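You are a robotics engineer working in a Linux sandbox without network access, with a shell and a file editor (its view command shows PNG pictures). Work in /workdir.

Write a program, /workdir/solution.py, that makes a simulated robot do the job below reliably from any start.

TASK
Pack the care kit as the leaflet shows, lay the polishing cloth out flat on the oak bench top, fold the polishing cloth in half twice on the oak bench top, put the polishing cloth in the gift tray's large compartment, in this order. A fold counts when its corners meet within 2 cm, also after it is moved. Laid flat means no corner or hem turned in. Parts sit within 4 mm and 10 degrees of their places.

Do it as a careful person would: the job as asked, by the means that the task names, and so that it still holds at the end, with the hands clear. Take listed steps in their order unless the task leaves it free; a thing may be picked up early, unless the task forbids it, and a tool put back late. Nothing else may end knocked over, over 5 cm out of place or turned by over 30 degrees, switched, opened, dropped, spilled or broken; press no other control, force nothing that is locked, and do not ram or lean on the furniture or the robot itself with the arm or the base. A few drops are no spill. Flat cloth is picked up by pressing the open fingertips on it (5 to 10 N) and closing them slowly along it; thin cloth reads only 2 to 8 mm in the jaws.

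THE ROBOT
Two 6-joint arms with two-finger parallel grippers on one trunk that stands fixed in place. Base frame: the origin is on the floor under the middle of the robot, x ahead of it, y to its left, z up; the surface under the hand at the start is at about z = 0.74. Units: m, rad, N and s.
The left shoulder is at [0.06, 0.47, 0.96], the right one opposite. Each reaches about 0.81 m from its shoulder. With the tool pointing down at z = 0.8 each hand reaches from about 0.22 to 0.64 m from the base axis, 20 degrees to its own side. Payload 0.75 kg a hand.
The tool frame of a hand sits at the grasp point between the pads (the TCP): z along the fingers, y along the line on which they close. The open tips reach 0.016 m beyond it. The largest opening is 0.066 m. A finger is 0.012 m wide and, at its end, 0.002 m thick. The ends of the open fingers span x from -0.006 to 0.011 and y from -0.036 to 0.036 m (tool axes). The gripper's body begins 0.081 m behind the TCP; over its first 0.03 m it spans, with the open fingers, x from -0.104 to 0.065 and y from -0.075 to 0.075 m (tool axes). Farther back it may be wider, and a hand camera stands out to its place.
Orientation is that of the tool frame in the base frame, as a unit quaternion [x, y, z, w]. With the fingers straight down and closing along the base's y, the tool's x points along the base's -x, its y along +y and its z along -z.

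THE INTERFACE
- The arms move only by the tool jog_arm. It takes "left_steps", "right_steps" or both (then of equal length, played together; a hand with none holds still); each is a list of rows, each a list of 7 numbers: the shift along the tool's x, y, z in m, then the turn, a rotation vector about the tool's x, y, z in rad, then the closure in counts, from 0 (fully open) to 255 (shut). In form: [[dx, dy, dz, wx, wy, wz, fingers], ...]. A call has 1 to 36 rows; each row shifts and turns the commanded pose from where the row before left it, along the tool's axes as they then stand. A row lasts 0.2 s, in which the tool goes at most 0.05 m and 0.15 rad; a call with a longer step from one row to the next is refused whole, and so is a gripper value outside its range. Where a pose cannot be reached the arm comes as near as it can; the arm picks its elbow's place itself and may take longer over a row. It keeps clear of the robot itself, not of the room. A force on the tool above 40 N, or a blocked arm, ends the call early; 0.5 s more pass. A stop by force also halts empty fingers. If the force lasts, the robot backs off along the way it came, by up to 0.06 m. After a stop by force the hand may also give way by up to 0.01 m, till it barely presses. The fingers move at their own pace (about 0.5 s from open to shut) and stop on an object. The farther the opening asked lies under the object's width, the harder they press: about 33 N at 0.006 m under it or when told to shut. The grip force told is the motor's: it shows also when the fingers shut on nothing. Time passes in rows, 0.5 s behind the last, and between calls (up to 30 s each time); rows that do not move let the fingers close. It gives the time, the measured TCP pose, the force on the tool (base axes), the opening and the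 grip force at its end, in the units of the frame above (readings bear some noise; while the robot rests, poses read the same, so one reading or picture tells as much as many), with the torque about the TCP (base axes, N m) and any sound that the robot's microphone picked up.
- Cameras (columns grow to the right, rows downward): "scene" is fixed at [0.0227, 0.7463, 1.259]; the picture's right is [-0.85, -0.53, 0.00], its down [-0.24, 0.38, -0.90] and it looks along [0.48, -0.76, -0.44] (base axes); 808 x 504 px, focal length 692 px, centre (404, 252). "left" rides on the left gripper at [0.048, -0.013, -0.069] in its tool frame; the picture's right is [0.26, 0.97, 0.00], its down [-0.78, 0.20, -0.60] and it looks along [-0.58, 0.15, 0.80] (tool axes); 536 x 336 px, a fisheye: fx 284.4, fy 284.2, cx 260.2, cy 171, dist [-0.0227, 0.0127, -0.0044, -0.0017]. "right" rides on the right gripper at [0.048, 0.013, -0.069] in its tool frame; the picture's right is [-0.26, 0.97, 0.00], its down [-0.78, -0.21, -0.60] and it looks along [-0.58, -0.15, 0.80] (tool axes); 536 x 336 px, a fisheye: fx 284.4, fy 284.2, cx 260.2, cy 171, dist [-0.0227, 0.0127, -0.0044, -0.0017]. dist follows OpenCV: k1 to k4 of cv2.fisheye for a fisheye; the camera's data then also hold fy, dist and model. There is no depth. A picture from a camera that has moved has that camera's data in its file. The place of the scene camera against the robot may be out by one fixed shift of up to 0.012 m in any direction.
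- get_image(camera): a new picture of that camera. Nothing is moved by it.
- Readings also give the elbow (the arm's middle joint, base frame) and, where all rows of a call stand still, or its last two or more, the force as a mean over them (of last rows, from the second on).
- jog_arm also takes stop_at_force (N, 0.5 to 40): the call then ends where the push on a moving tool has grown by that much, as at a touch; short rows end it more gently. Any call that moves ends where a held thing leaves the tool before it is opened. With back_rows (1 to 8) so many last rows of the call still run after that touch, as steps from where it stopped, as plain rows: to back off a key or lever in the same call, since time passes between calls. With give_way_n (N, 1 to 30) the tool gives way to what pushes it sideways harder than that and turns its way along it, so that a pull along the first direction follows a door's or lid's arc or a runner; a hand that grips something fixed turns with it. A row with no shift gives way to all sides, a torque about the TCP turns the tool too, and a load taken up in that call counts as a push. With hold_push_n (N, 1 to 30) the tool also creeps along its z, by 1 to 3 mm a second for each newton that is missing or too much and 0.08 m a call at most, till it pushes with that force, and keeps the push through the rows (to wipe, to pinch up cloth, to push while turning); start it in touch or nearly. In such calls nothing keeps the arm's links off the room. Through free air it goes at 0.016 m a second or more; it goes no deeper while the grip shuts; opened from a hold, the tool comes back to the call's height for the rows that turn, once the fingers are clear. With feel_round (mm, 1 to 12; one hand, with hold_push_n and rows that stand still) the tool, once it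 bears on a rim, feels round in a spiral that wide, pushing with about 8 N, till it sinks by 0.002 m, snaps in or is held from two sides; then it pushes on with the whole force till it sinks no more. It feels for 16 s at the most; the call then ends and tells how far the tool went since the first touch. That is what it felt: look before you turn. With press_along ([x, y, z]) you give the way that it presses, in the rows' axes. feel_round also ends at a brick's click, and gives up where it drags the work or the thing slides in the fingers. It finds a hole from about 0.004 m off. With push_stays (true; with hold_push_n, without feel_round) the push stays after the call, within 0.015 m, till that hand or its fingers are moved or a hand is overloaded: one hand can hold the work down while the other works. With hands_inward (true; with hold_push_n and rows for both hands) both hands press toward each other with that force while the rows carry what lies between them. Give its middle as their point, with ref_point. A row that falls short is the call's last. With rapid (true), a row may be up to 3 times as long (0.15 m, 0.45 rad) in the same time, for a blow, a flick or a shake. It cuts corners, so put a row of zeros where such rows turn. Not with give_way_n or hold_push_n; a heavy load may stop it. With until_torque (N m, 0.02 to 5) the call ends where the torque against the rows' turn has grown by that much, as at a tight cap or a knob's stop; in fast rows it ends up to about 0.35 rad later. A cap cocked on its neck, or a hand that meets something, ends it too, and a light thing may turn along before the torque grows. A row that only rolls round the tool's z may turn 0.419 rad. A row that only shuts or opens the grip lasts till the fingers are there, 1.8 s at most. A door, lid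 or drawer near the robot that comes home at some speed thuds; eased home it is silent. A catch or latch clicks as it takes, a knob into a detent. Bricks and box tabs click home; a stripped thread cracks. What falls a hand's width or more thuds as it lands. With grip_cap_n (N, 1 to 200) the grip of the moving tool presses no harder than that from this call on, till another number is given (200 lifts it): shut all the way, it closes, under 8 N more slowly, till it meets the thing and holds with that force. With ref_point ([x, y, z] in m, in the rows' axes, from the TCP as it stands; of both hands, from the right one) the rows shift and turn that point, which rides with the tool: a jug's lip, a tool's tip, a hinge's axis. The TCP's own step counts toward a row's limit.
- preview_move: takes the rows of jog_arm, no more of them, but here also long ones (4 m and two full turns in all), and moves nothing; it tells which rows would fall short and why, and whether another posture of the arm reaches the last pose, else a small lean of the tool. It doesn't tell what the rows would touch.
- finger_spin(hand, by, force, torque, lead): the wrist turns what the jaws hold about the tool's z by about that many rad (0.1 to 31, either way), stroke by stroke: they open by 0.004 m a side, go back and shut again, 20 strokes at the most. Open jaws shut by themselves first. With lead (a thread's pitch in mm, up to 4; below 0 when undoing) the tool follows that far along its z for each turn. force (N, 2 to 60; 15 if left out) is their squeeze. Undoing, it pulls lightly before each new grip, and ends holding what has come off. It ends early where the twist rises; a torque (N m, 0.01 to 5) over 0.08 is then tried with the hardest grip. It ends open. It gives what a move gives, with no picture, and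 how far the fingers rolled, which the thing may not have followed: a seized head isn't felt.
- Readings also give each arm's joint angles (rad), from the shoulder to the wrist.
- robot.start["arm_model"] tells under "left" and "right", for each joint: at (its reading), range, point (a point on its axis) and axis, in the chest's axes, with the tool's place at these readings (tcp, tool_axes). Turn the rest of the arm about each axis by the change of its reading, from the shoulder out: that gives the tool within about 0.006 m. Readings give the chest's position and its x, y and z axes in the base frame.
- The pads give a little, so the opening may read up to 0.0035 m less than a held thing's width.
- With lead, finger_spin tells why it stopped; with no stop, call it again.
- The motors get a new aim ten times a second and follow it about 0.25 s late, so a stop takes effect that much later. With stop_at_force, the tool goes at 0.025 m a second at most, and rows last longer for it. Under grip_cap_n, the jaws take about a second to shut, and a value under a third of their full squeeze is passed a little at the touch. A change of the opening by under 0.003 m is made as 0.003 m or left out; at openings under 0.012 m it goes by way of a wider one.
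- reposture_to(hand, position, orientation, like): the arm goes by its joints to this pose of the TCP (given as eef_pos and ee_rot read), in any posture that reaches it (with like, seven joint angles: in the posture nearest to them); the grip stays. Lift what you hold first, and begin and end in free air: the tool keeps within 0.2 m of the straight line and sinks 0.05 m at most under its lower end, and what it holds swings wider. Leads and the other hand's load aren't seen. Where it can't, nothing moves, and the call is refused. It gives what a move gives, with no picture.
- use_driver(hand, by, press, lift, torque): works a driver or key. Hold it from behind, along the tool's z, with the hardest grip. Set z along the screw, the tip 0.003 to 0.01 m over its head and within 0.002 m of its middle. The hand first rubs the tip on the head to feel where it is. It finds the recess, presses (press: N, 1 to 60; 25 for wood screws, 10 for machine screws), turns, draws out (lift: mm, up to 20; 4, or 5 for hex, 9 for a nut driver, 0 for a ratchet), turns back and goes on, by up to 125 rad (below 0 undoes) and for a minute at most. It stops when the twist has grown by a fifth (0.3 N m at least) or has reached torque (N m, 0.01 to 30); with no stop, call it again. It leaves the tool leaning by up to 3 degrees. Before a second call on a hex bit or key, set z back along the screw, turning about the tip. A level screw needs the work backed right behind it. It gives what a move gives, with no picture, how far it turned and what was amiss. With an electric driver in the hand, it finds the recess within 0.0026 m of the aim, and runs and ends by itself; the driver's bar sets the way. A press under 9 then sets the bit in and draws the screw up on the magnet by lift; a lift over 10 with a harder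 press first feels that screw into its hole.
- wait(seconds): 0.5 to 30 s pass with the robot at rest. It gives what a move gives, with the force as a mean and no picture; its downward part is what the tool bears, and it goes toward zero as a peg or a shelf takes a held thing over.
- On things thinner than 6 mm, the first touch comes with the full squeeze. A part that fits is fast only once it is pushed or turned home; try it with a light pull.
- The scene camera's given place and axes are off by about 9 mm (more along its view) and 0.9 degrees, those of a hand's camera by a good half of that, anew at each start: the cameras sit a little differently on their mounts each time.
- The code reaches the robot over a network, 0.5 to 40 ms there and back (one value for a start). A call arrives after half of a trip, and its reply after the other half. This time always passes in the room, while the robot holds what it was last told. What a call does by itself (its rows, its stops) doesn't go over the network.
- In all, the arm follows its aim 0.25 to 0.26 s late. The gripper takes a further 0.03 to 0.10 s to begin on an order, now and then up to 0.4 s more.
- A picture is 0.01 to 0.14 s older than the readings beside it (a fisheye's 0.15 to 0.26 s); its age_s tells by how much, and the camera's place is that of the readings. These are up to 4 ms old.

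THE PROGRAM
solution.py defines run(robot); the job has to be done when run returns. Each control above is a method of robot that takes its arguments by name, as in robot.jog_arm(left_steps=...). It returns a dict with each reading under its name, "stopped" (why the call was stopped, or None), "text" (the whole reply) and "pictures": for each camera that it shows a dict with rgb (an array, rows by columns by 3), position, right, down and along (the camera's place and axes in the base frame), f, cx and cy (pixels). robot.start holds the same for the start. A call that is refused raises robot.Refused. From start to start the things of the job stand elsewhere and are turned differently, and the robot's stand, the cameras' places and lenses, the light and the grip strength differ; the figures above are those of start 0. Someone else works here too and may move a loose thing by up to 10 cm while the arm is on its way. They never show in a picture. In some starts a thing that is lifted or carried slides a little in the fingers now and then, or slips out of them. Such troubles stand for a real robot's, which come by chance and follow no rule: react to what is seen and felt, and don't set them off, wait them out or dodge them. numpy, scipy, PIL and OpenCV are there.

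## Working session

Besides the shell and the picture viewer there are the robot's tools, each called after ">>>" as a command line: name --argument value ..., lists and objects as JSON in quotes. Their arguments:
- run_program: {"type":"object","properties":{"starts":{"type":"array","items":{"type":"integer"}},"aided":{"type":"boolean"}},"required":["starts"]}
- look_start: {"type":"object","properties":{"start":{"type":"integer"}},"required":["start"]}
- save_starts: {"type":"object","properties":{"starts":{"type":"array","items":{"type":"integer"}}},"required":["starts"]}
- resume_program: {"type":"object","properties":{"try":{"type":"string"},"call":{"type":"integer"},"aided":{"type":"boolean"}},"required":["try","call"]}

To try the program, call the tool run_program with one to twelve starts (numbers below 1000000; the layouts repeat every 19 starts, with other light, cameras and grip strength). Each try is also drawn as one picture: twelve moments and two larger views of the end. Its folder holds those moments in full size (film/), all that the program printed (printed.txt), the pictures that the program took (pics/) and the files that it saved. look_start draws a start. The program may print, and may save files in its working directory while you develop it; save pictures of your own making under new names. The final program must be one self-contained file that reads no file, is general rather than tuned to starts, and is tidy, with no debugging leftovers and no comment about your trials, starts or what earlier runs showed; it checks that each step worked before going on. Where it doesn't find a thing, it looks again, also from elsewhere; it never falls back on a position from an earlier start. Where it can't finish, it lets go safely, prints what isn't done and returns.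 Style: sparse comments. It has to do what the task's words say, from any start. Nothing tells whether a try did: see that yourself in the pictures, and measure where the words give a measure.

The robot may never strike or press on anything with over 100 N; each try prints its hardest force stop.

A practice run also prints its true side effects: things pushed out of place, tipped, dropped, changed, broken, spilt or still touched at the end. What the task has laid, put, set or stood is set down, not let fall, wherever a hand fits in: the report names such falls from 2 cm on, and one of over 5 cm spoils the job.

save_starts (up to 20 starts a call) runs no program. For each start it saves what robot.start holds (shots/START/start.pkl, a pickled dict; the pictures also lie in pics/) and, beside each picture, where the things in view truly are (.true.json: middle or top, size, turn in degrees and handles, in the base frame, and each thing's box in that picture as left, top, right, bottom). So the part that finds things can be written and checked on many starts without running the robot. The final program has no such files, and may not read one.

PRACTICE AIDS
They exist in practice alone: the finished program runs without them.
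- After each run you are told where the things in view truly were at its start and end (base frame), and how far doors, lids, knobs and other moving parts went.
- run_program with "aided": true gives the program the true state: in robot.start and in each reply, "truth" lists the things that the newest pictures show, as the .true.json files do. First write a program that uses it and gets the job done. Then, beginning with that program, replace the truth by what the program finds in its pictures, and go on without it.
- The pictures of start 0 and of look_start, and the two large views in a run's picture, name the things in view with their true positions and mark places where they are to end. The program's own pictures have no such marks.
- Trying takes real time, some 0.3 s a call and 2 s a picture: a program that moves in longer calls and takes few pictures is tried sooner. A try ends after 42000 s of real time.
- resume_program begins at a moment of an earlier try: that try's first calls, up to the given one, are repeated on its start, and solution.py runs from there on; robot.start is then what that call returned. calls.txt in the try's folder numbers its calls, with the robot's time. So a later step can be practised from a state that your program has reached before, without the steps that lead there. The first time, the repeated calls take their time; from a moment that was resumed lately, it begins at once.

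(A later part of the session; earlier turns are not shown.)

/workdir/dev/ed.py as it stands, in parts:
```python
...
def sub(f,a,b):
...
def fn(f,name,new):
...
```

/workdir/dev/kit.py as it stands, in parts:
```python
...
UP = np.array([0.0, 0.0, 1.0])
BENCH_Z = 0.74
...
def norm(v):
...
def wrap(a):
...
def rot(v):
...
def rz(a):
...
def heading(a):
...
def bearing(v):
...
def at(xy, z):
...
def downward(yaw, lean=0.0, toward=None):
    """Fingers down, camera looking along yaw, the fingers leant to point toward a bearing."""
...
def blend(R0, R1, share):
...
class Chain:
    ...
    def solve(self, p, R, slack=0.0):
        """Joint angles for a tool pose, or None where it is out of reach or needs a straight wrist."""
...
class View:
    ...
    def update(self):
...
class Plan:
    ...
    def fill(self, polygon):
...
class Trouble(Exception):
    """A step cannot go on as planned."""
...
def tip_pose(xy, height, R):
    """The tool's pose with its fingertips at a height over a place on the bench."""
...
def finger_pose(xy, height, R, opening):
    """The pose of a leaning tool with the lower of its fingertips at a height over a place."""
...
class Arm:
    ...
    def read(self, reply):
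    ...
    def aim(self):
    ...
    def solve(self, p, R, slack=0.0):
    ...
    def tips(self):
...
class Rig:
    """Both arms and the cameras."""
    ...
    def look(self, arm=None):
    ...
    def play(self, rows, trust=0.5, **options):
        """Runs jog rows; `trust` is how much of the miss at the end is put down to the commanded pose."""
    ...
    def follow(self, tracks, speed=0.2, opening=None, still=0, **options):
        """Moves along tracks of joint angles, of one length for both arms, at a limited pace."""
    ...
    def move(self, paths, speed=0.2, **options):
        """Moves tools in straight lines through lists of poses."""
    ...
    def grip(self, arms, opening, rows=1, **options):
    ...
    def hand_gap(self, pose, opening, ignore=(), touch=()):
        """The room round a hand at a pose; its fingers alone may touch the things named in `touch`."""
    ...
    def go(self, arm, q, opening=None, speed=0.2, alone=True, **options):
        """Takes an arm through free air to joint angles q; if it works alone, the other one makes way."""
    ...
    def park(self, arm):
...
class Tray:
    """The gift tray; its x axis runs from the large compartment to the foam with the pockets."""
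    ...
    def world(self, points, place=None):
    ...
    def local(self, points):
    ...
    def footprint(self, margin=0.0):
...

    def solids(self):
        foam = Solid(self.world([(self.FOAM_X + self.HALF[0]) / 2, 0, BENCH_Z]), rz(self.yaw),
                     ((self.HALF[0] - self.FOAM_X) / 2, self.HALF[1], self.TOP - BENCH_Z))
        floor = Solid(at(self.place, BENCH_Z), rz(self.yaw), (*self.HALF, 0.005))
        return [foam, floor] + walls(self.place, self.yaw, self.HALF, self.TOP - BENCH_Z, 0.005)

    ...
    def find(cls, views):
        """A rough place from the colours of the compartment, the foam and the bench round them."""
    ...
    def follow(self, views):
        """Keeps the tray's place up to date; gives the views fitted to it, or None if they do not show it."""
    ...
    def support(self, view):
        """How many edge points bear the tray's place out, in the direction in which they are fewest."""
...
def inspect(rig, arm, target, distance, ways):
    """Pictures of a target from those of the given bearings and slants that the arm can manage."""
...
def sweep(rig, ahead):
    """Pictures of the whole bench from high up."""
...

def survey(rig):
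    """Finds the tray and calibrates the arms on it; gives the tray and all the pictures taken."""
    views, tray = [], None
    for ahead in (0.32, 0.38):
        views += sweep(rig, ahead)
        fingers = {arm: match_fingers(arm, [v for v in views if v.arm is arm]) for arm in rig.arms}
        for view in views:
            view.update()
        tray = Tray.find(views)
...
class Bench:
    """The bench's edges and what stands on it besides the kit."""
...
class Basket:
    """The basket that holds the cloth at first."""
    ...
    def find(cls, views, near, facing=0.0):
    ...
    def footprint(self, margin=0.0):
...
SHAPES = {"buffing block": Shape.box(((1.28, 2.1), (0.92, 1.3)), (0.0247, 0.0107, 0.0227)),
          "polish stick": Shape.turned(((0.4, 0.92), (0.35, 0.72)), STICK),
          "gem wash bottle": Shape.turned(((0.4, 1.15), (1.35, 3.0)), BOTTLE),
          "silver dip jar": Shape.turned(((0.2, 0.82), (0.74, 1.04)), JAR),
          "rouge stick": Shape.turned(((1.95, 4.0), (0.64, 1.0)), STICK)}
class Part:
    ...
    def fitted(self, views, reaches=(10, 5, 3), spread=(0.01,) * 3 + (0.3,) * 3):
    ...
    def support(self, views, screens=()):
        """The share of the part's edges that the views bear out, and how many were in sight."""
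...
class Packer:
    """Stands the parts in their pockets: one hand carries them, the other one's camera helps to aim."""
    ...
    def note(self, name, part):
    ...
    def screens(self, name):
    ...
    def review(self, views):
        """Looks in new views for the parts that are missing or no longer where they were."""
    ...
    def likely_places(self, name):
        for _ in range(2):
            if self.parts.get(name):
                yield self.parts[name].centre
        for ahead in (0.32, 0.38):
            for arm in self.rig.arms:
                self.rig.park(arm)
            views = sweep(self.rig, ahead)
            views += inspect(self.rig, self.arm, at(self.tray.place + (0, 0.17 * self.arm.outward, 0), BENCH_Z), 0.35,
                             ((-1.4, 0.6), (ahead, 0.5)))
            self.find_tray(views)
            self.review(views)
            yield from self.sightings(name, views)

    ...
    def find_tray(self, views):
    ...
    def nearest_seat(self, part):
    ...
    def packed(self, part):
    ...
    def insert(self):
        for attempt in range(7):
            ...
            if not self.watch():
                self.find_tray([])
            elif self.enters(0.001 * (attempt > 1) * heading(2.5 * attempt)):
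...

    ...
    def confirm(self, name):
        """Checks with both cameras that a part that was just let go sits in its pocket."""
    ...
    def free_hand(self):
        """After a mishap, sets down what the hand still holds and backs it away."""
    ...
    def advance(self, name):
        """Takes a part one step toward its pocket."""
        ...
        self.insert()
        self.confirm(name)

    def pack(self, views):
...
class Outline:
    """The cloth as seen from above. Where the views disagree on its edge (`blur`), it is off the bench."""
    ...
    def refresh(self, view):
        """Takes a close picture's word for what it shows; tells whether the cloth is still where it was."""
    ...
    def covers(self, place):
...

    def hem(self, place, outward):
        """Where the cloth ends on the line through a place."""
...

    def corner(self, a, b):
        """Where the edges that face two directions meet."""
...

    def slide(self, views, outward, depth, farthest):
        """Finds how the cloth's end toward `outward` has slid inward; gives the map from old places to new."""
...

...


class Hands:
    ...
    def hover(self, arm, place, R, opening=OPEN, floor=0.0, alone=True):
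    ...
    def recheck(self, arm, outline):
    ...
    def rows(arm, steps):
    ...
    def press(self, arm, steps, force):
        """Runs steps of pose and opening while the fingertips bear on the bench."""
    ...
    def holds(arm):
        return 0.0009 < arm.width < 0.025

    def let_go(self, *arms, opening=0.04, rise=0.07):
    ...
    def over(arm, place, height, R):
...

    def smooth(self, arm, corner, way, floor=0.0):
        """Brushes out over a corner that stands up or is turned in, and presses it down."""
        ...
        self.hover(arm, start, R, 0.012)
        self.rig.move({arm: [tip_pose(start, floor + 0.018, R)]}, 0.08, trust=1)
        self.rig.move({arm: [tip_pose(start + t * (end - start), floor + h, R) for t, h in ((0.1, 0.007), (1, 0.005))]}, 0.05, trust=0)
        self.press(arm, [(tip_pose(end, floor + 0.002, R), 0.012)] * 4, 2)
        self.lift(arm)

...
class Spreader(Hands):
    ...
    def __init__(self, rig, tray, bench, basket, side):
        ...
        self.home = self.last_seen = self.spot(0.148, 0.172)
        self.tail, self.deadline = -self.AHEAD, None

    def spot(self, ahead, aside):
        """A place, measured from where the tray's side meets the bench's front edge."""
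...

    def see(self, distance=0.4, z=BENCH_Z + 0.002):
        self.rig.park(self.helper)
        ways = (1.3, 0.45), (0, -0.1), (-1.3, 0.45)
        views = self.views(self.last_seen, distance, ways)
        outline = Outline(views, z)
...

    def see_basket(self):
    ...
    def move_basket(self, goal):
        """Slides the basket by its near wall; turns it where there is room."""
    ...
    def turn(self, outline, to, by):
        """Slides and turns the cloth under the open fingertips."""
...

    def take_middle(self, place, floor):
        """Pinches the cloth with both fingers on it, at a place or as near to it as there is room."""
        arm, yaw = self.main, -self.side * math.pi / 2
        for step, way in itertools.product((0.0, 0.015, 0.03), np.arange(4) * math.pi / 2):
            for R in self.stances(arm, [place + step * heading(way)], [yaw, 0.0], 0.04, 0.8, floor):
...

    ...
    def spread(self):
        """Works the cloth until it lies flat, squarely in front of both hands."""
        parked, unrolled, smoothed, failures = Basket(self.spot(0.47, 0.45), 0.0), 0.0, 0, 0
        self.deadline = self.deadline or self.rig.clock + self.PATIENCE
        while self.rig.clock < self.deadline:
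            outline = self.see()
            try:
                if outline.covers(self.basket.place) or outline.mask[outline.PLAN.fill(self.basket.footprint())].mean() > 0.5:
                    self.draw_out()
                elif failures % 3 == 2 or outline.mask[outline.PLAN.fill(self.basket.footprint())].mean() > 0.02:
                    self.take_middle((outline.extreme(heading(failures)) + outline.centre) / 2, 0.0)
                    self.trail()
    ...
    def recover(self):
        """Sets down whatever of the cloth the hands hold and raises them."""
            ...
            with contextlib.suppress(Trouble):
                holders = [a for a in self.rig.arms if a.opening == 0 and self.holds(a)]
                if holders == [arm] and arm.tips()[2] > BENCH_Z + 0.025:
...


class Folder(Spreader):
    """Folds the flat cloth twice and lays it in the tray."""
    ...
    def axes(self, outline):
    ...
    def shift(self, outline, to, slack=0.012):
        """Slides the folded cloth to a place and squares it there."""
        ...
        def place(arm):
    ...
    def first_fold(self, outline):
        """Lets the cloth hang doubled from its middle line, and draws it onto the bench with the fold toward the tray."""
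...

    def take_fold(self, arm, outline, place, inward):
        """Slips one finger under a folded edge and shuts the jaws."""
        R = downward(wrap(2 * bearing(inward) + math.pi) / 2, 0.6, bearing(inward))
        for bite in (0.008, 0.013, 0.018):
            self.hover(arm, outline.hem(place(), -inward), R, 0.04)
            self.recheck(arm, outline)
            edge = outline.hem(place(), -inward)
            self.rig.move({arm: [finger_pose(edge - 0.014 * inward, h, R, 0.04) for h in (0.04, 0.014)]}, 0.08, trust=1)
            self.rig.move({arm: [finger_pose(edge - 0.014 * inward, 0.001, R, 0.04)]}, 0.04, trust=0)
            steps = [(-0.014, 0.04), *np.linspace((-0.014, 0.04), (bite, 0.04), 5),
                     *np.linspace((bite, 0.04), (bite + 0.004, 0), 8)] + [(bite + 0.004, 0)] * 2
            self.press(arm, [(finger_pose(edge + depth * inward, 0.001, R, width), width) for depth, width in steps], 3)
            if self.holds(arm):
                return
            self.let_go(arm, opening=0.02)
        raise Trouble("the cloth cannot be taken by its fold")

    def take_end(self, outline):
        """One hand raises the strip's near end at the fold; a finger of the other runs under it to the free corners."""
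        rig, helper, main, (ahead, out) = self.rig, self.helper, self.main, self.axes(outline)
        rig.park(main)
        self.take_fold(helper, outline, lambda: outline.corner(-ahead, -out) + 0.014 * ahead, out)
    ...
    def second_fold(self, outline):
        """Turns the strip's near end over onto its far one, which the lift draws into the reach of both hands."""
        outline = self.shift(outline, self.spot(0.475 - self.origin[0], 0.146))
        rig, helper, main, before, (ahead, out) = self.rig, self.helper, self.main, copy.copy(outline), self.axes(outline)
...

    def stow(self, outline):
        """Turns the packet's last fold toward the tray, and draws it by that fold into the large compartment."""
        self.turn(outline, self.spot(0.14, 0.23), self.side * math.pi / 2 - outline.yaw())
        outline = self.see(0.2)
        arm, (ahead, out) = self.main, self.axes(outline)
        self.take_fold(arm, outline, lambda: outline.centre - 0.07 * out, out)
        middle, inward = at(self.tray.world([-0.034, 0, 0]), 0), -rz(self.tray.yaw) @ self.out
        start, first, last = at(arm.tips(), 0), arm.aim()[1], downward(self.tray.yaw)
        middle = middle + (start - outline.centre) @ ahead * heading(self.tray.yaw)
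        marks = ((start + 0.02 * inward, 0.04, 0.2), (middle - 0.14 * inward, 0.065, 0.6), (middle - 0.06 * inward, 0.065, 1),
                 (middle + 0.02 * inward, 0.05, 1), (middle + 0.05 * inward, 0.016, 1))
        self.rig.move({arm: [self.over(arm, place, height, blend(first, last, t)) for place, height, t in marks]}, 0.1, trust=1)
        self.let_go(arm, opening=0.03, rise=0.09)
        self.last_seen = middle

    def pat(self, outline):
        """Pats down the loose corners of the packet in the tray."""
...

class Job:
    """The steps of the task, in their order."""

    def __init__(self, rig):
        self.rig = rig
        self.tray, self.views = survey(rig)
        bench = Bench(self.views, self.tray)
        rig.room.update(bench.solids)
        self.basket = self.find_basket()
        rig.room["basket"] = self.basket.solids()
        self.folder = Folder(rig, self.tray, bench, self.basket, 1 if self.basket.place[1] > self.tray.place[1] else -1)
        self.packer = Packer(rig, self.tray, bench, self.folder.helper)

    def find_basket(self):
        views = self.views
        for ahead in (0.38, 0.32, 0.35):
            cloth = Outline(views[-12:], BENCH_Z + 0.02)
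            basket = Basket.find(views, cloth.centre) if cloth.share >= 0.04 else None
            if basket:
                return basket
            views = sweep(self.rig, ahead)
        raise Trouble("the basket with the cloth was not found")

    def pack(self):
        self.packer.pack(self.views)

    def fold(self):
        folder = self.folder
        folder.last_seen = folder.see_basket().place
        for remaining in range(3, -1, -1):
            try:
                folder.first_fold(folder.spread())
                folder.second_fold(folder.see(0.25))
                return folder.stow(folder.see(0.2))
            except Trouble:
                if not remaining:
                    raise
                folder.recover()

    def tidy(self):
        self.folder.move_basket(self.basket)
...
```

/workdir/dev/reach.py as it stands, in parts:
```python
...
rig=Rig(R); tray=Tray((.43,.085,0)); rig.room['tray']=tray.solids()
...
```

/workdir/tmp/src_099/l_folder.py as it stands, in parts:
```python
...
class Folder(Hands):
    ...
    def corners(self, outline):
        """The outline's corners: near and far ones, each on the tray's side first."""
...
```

```bash
cd /workdir/dev; cp -r ../src ../tmp/src_111; python3 - <<'EOF'
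from ed import *
sub('k','''    def slide(self''','''    def folded(self, times, slack=0.0):
        """Whether the cloth has the size that one or two even folds give it."""
        sides = np.sort(cv2.minAreaRect((self.points[:, :2] * 1000).astype(np.float32))[1]) / 1000
        usual = (0.145, 0.283) if times == 1 else (0.146, 0.155)
        return np.abs(sides - usual).max() < 0.008 + 0.002 * times + slack and abs(self.share - 0.5 ** times) < 0.027 + 4 * slack

    def slide(self''')
sub('e','''    def solids(self):''','''    def compartment_gap(self, points):
        """How far within the large compartment's walls the outermost of some points lies."""
        x, y, _ = np.atleast_2d(self.local(points)).T
        return min((x + self.HALF[0]).min(), (self.FOAM_X - x).min(), (self.HALF[1] - np.abs(y)).min())

    def solids(self):''')
sub('f','''def survey(rig):''','''def find_tray(rig, tray, arm, views=()):
    """Brings the tray's place up to date, from the given views or else from new ones."""
    for distance in (0.0, 0.3, 0.42):
        if distance:
            views = inspect(rig, arm, at(tray.place, Tray.TOP), distance, ((-1.2 * arm.outward, 0.5), (-0.3 * arm.outward, 0.4)))
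        if views and tray.follow(views):
            rig.room["tray"] = tray.solids()
            return
    raise Trouble("the gift tray is nowhere to be seen")


def survey(rig):''')
fn('i','find_tray','')
sub('i','self.find_tray(views)','find_tray(self.rig, self.tray, self.watcher, views)')
sub('i','self.find_tray([])','find_tray(self.rig, self.tray, self.watcher)')
fn('i','confirm','''    def confirm(self, names, views):
        """Checks in new views that parts sit in their pockets."""
        views = self.tray.follow(views) or views
        for name in names:
            self.note(name, self.nearest_seat(self.parts[name]).fitted(views))
            if self.packed(self.parts[name]) and self.parts[name].support(views, self.screens(name))[0] > 0.3:
                self.done.add(name)
''')
sub('i','self.confirm(name)','self.confirm([name], [self.rig.look(arm) for arm in self.rig.arms])')
fn('i','pack','''    def pack(self):
        """Packs what is not yet packed, until a look at the whole kit finds nothing amiss."""
        for _ in range(4):
            for name, _ in itertools.product(SHAPES, range(3)):
                if name not in self.done:
                    with contextlib.suppress(Trouble):
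                        self.advance(name)
            self.free_hand()
            self.rig.park(self.watcher)
            row, ways = self.tray.world([Tray.POCKET_X, 0, Tray.TOP]), [(self.tray.yaw + aside, 0.6) for aside in (0.5, -0.5)]
            self.confirm(sorted(self.done), inspect(self.rig, self.arm, row, 0.24, ways))
            if len(self.done) == len(SHAPES):
                return
        raise Trouble("not in its pocket: " + ", ".join(name for name in SHAPES if name not in self.done))
''')
sub('l','''    def see(self, distance=0.4, z=BENCH_Z + 0.002):
        self.rig.park(self.helper)
        ways = (1.3, 0.45), (0, -0.1), (-1.3, 0.45)
''','''    def floor(self, place):
        """The height of what the cloth lies on at a place."""
        return (Tray.FLOOR - BENCH_Z) * (self.tray.compartment_gap(place) > 0)

    def see(self, distance=0.4):
        self.rig.park(self.helper)
        ways, z = ((1.3, 0.45), (0, -0.1), (-1.3, 0.45)), BENCH_Z + 0.002 + self.floor(self.last_seen)
''')
sub('l','''    def take_middle(self, place, floor):
        """Pinches the cloth with both fingers on it, at a place or as near to it as there is room."""
        arm, yaw = self.main, -self.side * math.pi / 2
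''','''    def take_middle(self, place):
        """Pinches the cloth with both fingers on it, at a place or as near to it as there is room."""
        arm, yaw, floor = self.main, -self.side * math.pi / 2, self.floor(place)
''')
sub('l','''                if outline.covers(self.basket.place) or outline.mask[outline.PLAN.fill(self.basket.footprint())].mean() > 0.5:''','''                if outline.covers(self.basket.place) or outline.overlap(self.basket) > 0.5:''')
sub('l','''outline.mask[outline.PLAN.fill(self.basket.footprint())].mean() > 0.02:''','''max(outline.overlap(self.basket), outline.overlap(self.tray)) > 0.02:''')
sub('l','''outline.centre) / 2, 0.0)''','''outline.centre) / 2)''')
sub('k','''    def hem(self''','''    def overlap(self, thing):
        return self.mask[self.PLAN.fill(thing.footprint())].mean()

    def hem(self''')
sub('l','''    def smooth(self, arm, corner, way, floor=0.0):''','''    def smooth(self, arm, corner, way):''')
sub('l','''tip_pose(start, floor + 0.018, R)''','''tip_pose(start, 0.018, R)''')
sub('l','''(end - start), floor + h, R)''','''(end - start), h, R)''')
sub('l','''tip_pose(end, floor + 0.002, R)''','''tip_pose(end, 0.002, R)''')
fn('m','take_fold','''    def take_fold(self, arm, outline, place, inward):
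        """Slips one finger under a folded edge and shuts the jaws."""
        def pose(depth, height, opening=0.04):
            return finger_pose(edge + depth * inward, self.floor(edge) + height, R, opening)
        R = downward(wrap(2 * bearing(inward) + math.pi) / 2, 0.6, bearing(inward))
        for bite in (0.008, 0.013, 0.018):
            self.hover(arm, outline.hem(place(), -inward), R, 0.04)
            self.recheck(arm, outline)
            edge = outline.hem(place(), -inward)
            if self.rig.hand_gap(pose(-0.014, 0.006), 0.04, ("bench",)) < 0:
                raise Trouble("the hand has no room at the cloth")
            self.rig.move({arm: [pose(-0.014, 0.04), pose(-0.014, 0.014)]}, 0.08, trust=1)
            self.rig.move({arm: [pose(-0.014, 0.001)]}, 0.04, trust=0)
            steps = [(-0.014, 0.04), *np.linspace((-0.014, 0.04), (bite, 0.04), 5),
                     *np.linspace((bite, 0.04), (bite + 0.004, 0), 8)] + [(bite + 0.004, 0)] * 2
            self.press(arm, [(pose(depth, 0.001, width), width) for depth, width in steps], 3)
            if self.holds(arm):
                return
            self.let_go(arm, opening=0.02)
        raise Trouble("the cloth cannot be taken by its fold")
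''')
fn('m','take_end','''    def take_corners(self, outline, entry):
        """Runs a finger under the strip's raised end and along it to the free corners, and shuts the jaws on both."""
        rig, arm, (ahead, out) = self.rig, self.main, self.axes(outline)
        R = rot(np.cross(UP, out) * 0.45) @ downward(bearing(-out), 0.72, bearing(ahead))
        rig.go(arm, arm.solve(*finger_pose(outline.corner(-ahead, out), 0.05, R, 0.05)), 0.05, alone=False, still=1)
        outline.refresh(rig.look(arm))
        start, clamp = entry - 0.015 * ahead, outline.corner(-ahead, out) - 0.027 * out + 0.017 * ahead
        with contextlib.suppress(Stopped):
            rig.move({arm: [finger_pose(start, height, R, 0.05) for height in (0.025, 0.014)]}, 0.08, trust=1)
            rig.move({arm: [finger_pose(p, 0.007, R, 0.05) for p in (start, entry + 0.018 * ahead, clamp)]}, 0.04, still=1)
            rig.play({arm: self.rows(arm, [(finger_pose(clamp, 0.007, R, w), w) for w in np.r_[np.linspace(0.05, 0, 10), 0, 0]])})
        if not (self.holds(arm) and self.holds(self.helper)):
            rig.grip([arm], max(arm.opening, 0.02), 3)
            rig.move({arm: [(arm.aim()[0] - 0.05 * R[:, 2], R)]}, 0.05)

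    def take_end(self, outline):
        """Takes the strip's near end, with one hand at the fold and one at the free corners."""
        rig, helper, (ahead, out) = self.rig, self.helper, self.axes(outline)
        rig.park(self.main)
        self.take_fold(helper, outline, lambda: outline.corner(-ahead, -out) + 0.014 * ahead, out)
        hold, first, R = at(helper.tips(), 0), helper.aim()[1], downward(bearing(ahead), 0.9, bearing(out))
        rig.move({helper: [self.over(helper, hold + 0.005 * out, 0.044, R)]}, 0.08, still=1, trust=1)
        rig.move({helper: [self.over(helper, hold + 0.009 * out, 0.055, R)]}, 0.08, still=1)
        for _ in range(3):
            if self.holds(helper) and not self.holds(self.main):
                self.take_corners(outline, outline.hem(hold + 0.042 * out, -ahead))
        if not (self.holds(helper) and self.holds(self.main)):
            rig.move({helper: [self.over(helper, hold, 0.012, first)]}, 0.08)
            self.let_go(helper, opening=0.02)
            raise Trouble("the strip's end cannot be taken")
''')
sub('l','return 0.0009 < arm.width < 0.025','return arm.opening == 0 and 0.0009 < arm.width < 0.025')
sub('l','if a.opening == 0 and self.holds(a)','if self.holds(a)')
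fn('m','shift','''    def shift(self, outline, to, tail, slack=0.012):
        """Slides the folded cloth to a place and squares it there, its loose side toward `tail`."""
        for _ in range(4):
            by = round(wrap(bearing(tail) - bearing(self.tail) + outline.yaw()) / (math.pi / 2)) * math.pi / 2 - outline.yaw()
            if norm(to - outline.centre) < slack and abs(by) < 6.5 * slack:
                return outline
            self.turn(outline, to, by)
            outline = self.see(0.25)
        raise Trouble("the cloth does not slide to its place")
''')
sub('m','self.spot(0.475 - self.origin[0], 0.146))','self.spot(0.475 - self.origin[0], 0.146), self.out)')
fn('m','stow','''    def stow(self, outline):
        """Turns the packet's last fold toward the tray, and draws it by that fold into the large compartment."""
        find_tray(self.rig, self.tray, self.main)
        if not self.floor(outline.centre - 0.04 * self.out):
            outline = self.shift(outline, self.spot(0.14, 0.23), self.out - self.AHEAD, 0.04)
        arm, (ahead, out) = self.main, self.axes(outline)
        self.take_fold(arm, outline, lambda: outline.centre - 0.07 * out, out)
        middle, inward = at(self.tray.world([-0.034, 0, 0]), 0), -rz(self.tray.yaw) @ self.out
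        start, first, last = at(arm.tips(), 0), arm.aim()[1], downward(self.tray.yaw)
        self.last_seen = middle = middle + (start - outline.centre) @ ahead * heading(self.tray.yaw)
        marks = [(start + 0.02 * inward, 0.04, 0.2)] + [
            (middle + far * inward, height, share) for far, height, share in ((-0.14, 0.065, 0.6), (-0.06, 0.065, 1), (0.028, 0.05, 1))
            if far > (start - middle) @ inward + 0.02] + [(middle + 0.058 * inward, 0.016, 1)]
        self.rig.move({arm: [self.over(arm, place, height, blend(first, last, t)) for place, height, t in marks]}, 0.1, trust=1)
        self.let_go(arm, opening=0.03, rise=0.09)
''')
s=open('../src/m_folds.py').read()
s+='''
    def finish(self):
        """Looks at the cloth after each step and does what its shape calls for; an uneven fold is opened out again."""
        attempts, patted, self.last_seen = 0, False, self.see_basket().place
        for _ in range(16):
            try:
                outline, slack = attempts and self.see(0.25), 0.002 * (attempts - 1)
                if outline and outline.folded(2, slack + 0.012) and self.floor(outline.centre):
                    if self.tray.compartment_gap(outline.points) < 0:
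                        self.stow(outline)
                    elif patted:
                        return
                    else:
                        patted = True
                        self.pat(outline)
                elif outline and outline.folded(2, slack):
                    self.stow(outline)
                elif outline and outline.folded(1, slack):
                    self.second_fold(outline)
                else:
                    attempts, patted = attempts + 1, False
                    self.first_fold(self.spread())
            except Trouble:
                self.recover()
                if self.rig.clock > self.deadline:
                    raise
        raise Trouble("the cloth's folds do not come out even")
'''
open('../src/m_folds.py','w').write(s)
sub('l','''        self.deadline = self.deadline or self.rig.clock + self.PATIENCE
''','')
sub('l','self.tail, self.deadline = -self.AHEAD, None','self.tail, self.deadline = -self.AHEAD, rig.clock + self.PATIENCE')
open('../src/n_job.py','w').write('''

class Job:
    """The steps of the task."""

    def __init__(self, rig):
        self.rig, self.folder = rig, None
        self.tray, views = survey(rig)
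        self.bench = Bench(views, self.tray)
        rig.room.update(self.bench.solids)
        self.basket = self.find_basket(views)
        rig.room["basket"] = self.basket.solids()
        self.side = 1 if self.basket.place[1] > self.tray.place[1] else -1
        self.packer = Packer(rig, self.tray, self.bench, rig.right if self.side > 0 else rig.left)
        self.packer.review(views)

    def find_basket(self, views):
        for ahead in (0.38, 0.32, 0.35):
            cloth = Outline(views[-12:], BENCH_Z + 0.02)
            basket = Basket.find(views, cloth.centre) if cloth.share >= 0.04 else None
            if basket:
                return basket
            views = sweep(self.rig, ahead)
        raise Trouble("the basket with the cloth was not found")

    def fold(self):
        self.folder = Folder(self.rig, self.tray, self.bench, self.basket, self.side)
        self.folder.finish()

    def tidy(self):
        self.folder.move_basket(self.basket)

    def clear_hands(self):
        with contextlib.suppress(Exception):
            self.packer.free_hand()
            if self.folder:
                self.folder.recover()
        for arm in self.rig.arms:
            with contextlib.suppress(Trouble):
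                self.rig.park(arm)


def run(robot):
    try:
        job = Job(Rig(robot))
    except Exception as error:
        print("Nothing is done:", error)
        return
    for name, step in (("packing the care kit", job.packer.pack), ("folding the cloth and putting it in the tray", job.fold),
                       ("putting the basket back", job.tidy), ("the last check of the care kit", job.packer.pack)):
        try:
            step()
        except Exception as error:
            print(f"Not done: {name} ({error})")
        job.clear_hands()
''')
EOF
python3 ../build.py; python3 -m pyflakes kit.py; python3 a.py 'f2|stow|pat' 2>&1 | tail; cat ed.py; grep -n -B3 -A3 'def seats' ../src/i_packer.py
```

```text
  File "/workdir/dev/kit.py", line 800, in follow
    self.place = self.place + self.motion(views, reach, (0.01, 0.01, 0, 0, 0, 0.03))[[0, 1, 5]]
                              ~~~~~~~~~~~^^^^^^^^^^^^^^^^^^^^^^^^^^^^^^^^^^^^^^^^^^^
  File "/workdir/dev/kit.py", line 787, in motion
    matches = [(self.world(points), uv, n) for view in views for points, uv, n in [self.match(view, reach)]]
                                                                                   ~~~~~~~~~~^^^^^^^^^^^^^
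  File "/workdir/dev/kit.py", line 769, in match
    wall_seen = ((self.local(view.c) - points) * out).sum(1) > 0
                             ^^^^^^
AttributeError: 'NoneType' object has no attribute 'c'
"""ed.sub(file,old,new); ed.fn(file,name,new_source) replaces a def (method or function)"""
import re,glob
def path(f): return glob.glob('/workdir/src/%s_*.py'%f)[0] if len(f)==1 else f
def sub(f,a,b):
    p=path(f); s=open(p).read(); assert s.count(a)==1,(s.count(a),a); open(p,'w').write(s.replace(a,b))
def fn(f,name,new):
    p=path(f); L=open(p).read().split('\n')
    I=[i for i,l in enumerate(L) if re.match(r'\s*(def|class) %s\b'%name,l)]; assert len(I)==1,(name,I); i=I[0]
    ind=len(L[i])-len(L[i].lstrip()); j=i+1
    while j<len(L) and (not L[j].strip() or len(L[j])-len(L[j].lstrip())>ind): j+=1
    while not L[j-1].strip(): j-=1
    while L[i-1].strip().startswith('@'): i-=1
    new=new.strip('\n').split('\n') if new.strip() else []
    if not new:
        while not L[i-1].strip(): i-=1
    open(p,'w').write('\n'.join(L[:i]+new+L[j:]))
56-                return found
57-        raise Trouble(f"the {name} is nowhere to be seen")
58-
59:    def seats(self, name):
60-        """The poses in which a part sits in its pocket."""
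61-        shape = SHAPES[name]
62-        turns = [rz(k * math.pi / 12) for k in range(24)] if shape.radius else [np.eye(3), rx(math.pi), ry(math.pi), rz(math.pi)]
python3.13: No module named pyflakes
```

```bash
cd /workdir; ls; ls dev src; wc -l src/*.py
```

```text
__pycache__
build.py
crop.py
dev
last.sh
mont.py
pics
runs
shots
solution.py
src
start0
tmp
dev:
__pycache__
a.py
acts.sh
b.py
ba1.py
ba2.py
c1.py
cache.py
collect.py
common.py
common_old.py
dry.py
e.py
ed.py
ev.py
f1.py
f2.py
folds.py
fv.py
g1.py
g2.py
h1.py
j1.py
k1.py
k2.py
k3.py
k4.py
kit.py
lag.py
lag2.py
lag3.py
last.py
lg.sh
m1.py
m2.py
m3.py
m4.py
m5.py
m6.py
mid.py
mk.py
o1.py
off.py
outl.py
p0.py
p1.py
p2.py
p3.py
p4.py
p5.py
p6.py
p7.py
par.sh
pk.sh
pl.sh
pp.py
pr.py
pv.py
q.py
reach.py
rec.py
s1.py
s2.py
s3.py
s4.py
s5.py
s6.py
s7.py
s8.py
sees.py
show.py
smoke.py
stub.py
sum.sh
t1.py
t2.py
t3.py
t4.py
t5.py
t6.py
t7.py
tracer.py
v1.py
v2.py
v3.py
v4.py
v5.py
v6.py
w1.py
x.txt
x2.py
x3.py
x_b.py
x_c.py
x_cloth.py
x_d.py
x_flat.py
x_mid.py
x_n.py
x_pack.py
x_r.py
x_s.py

src:
__pycache__
a_geom.py
b_view.py
c_arm.py
d_rig.py
e_tray.py
f_survey.py
g_bench.py
h_parts.py
i_packer.py
k_outline.py
l_folder.py
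m_folds.py
n_job.py
   157 src/a_geom.py
   198 src/b_view.py
   168 src/c_arm.py
   157 src/d_rig.py
   202 src/e_tray.py
    90 src/f_survey.py
    94 src/g_bench.py
   178 src/h_parts.py
   315 src/i_packer.py
   169 src/k_outline.py
   441 src/l_folder.py
   199 src/m_folds.py
    55 src/n_job.py
  2423 total
```

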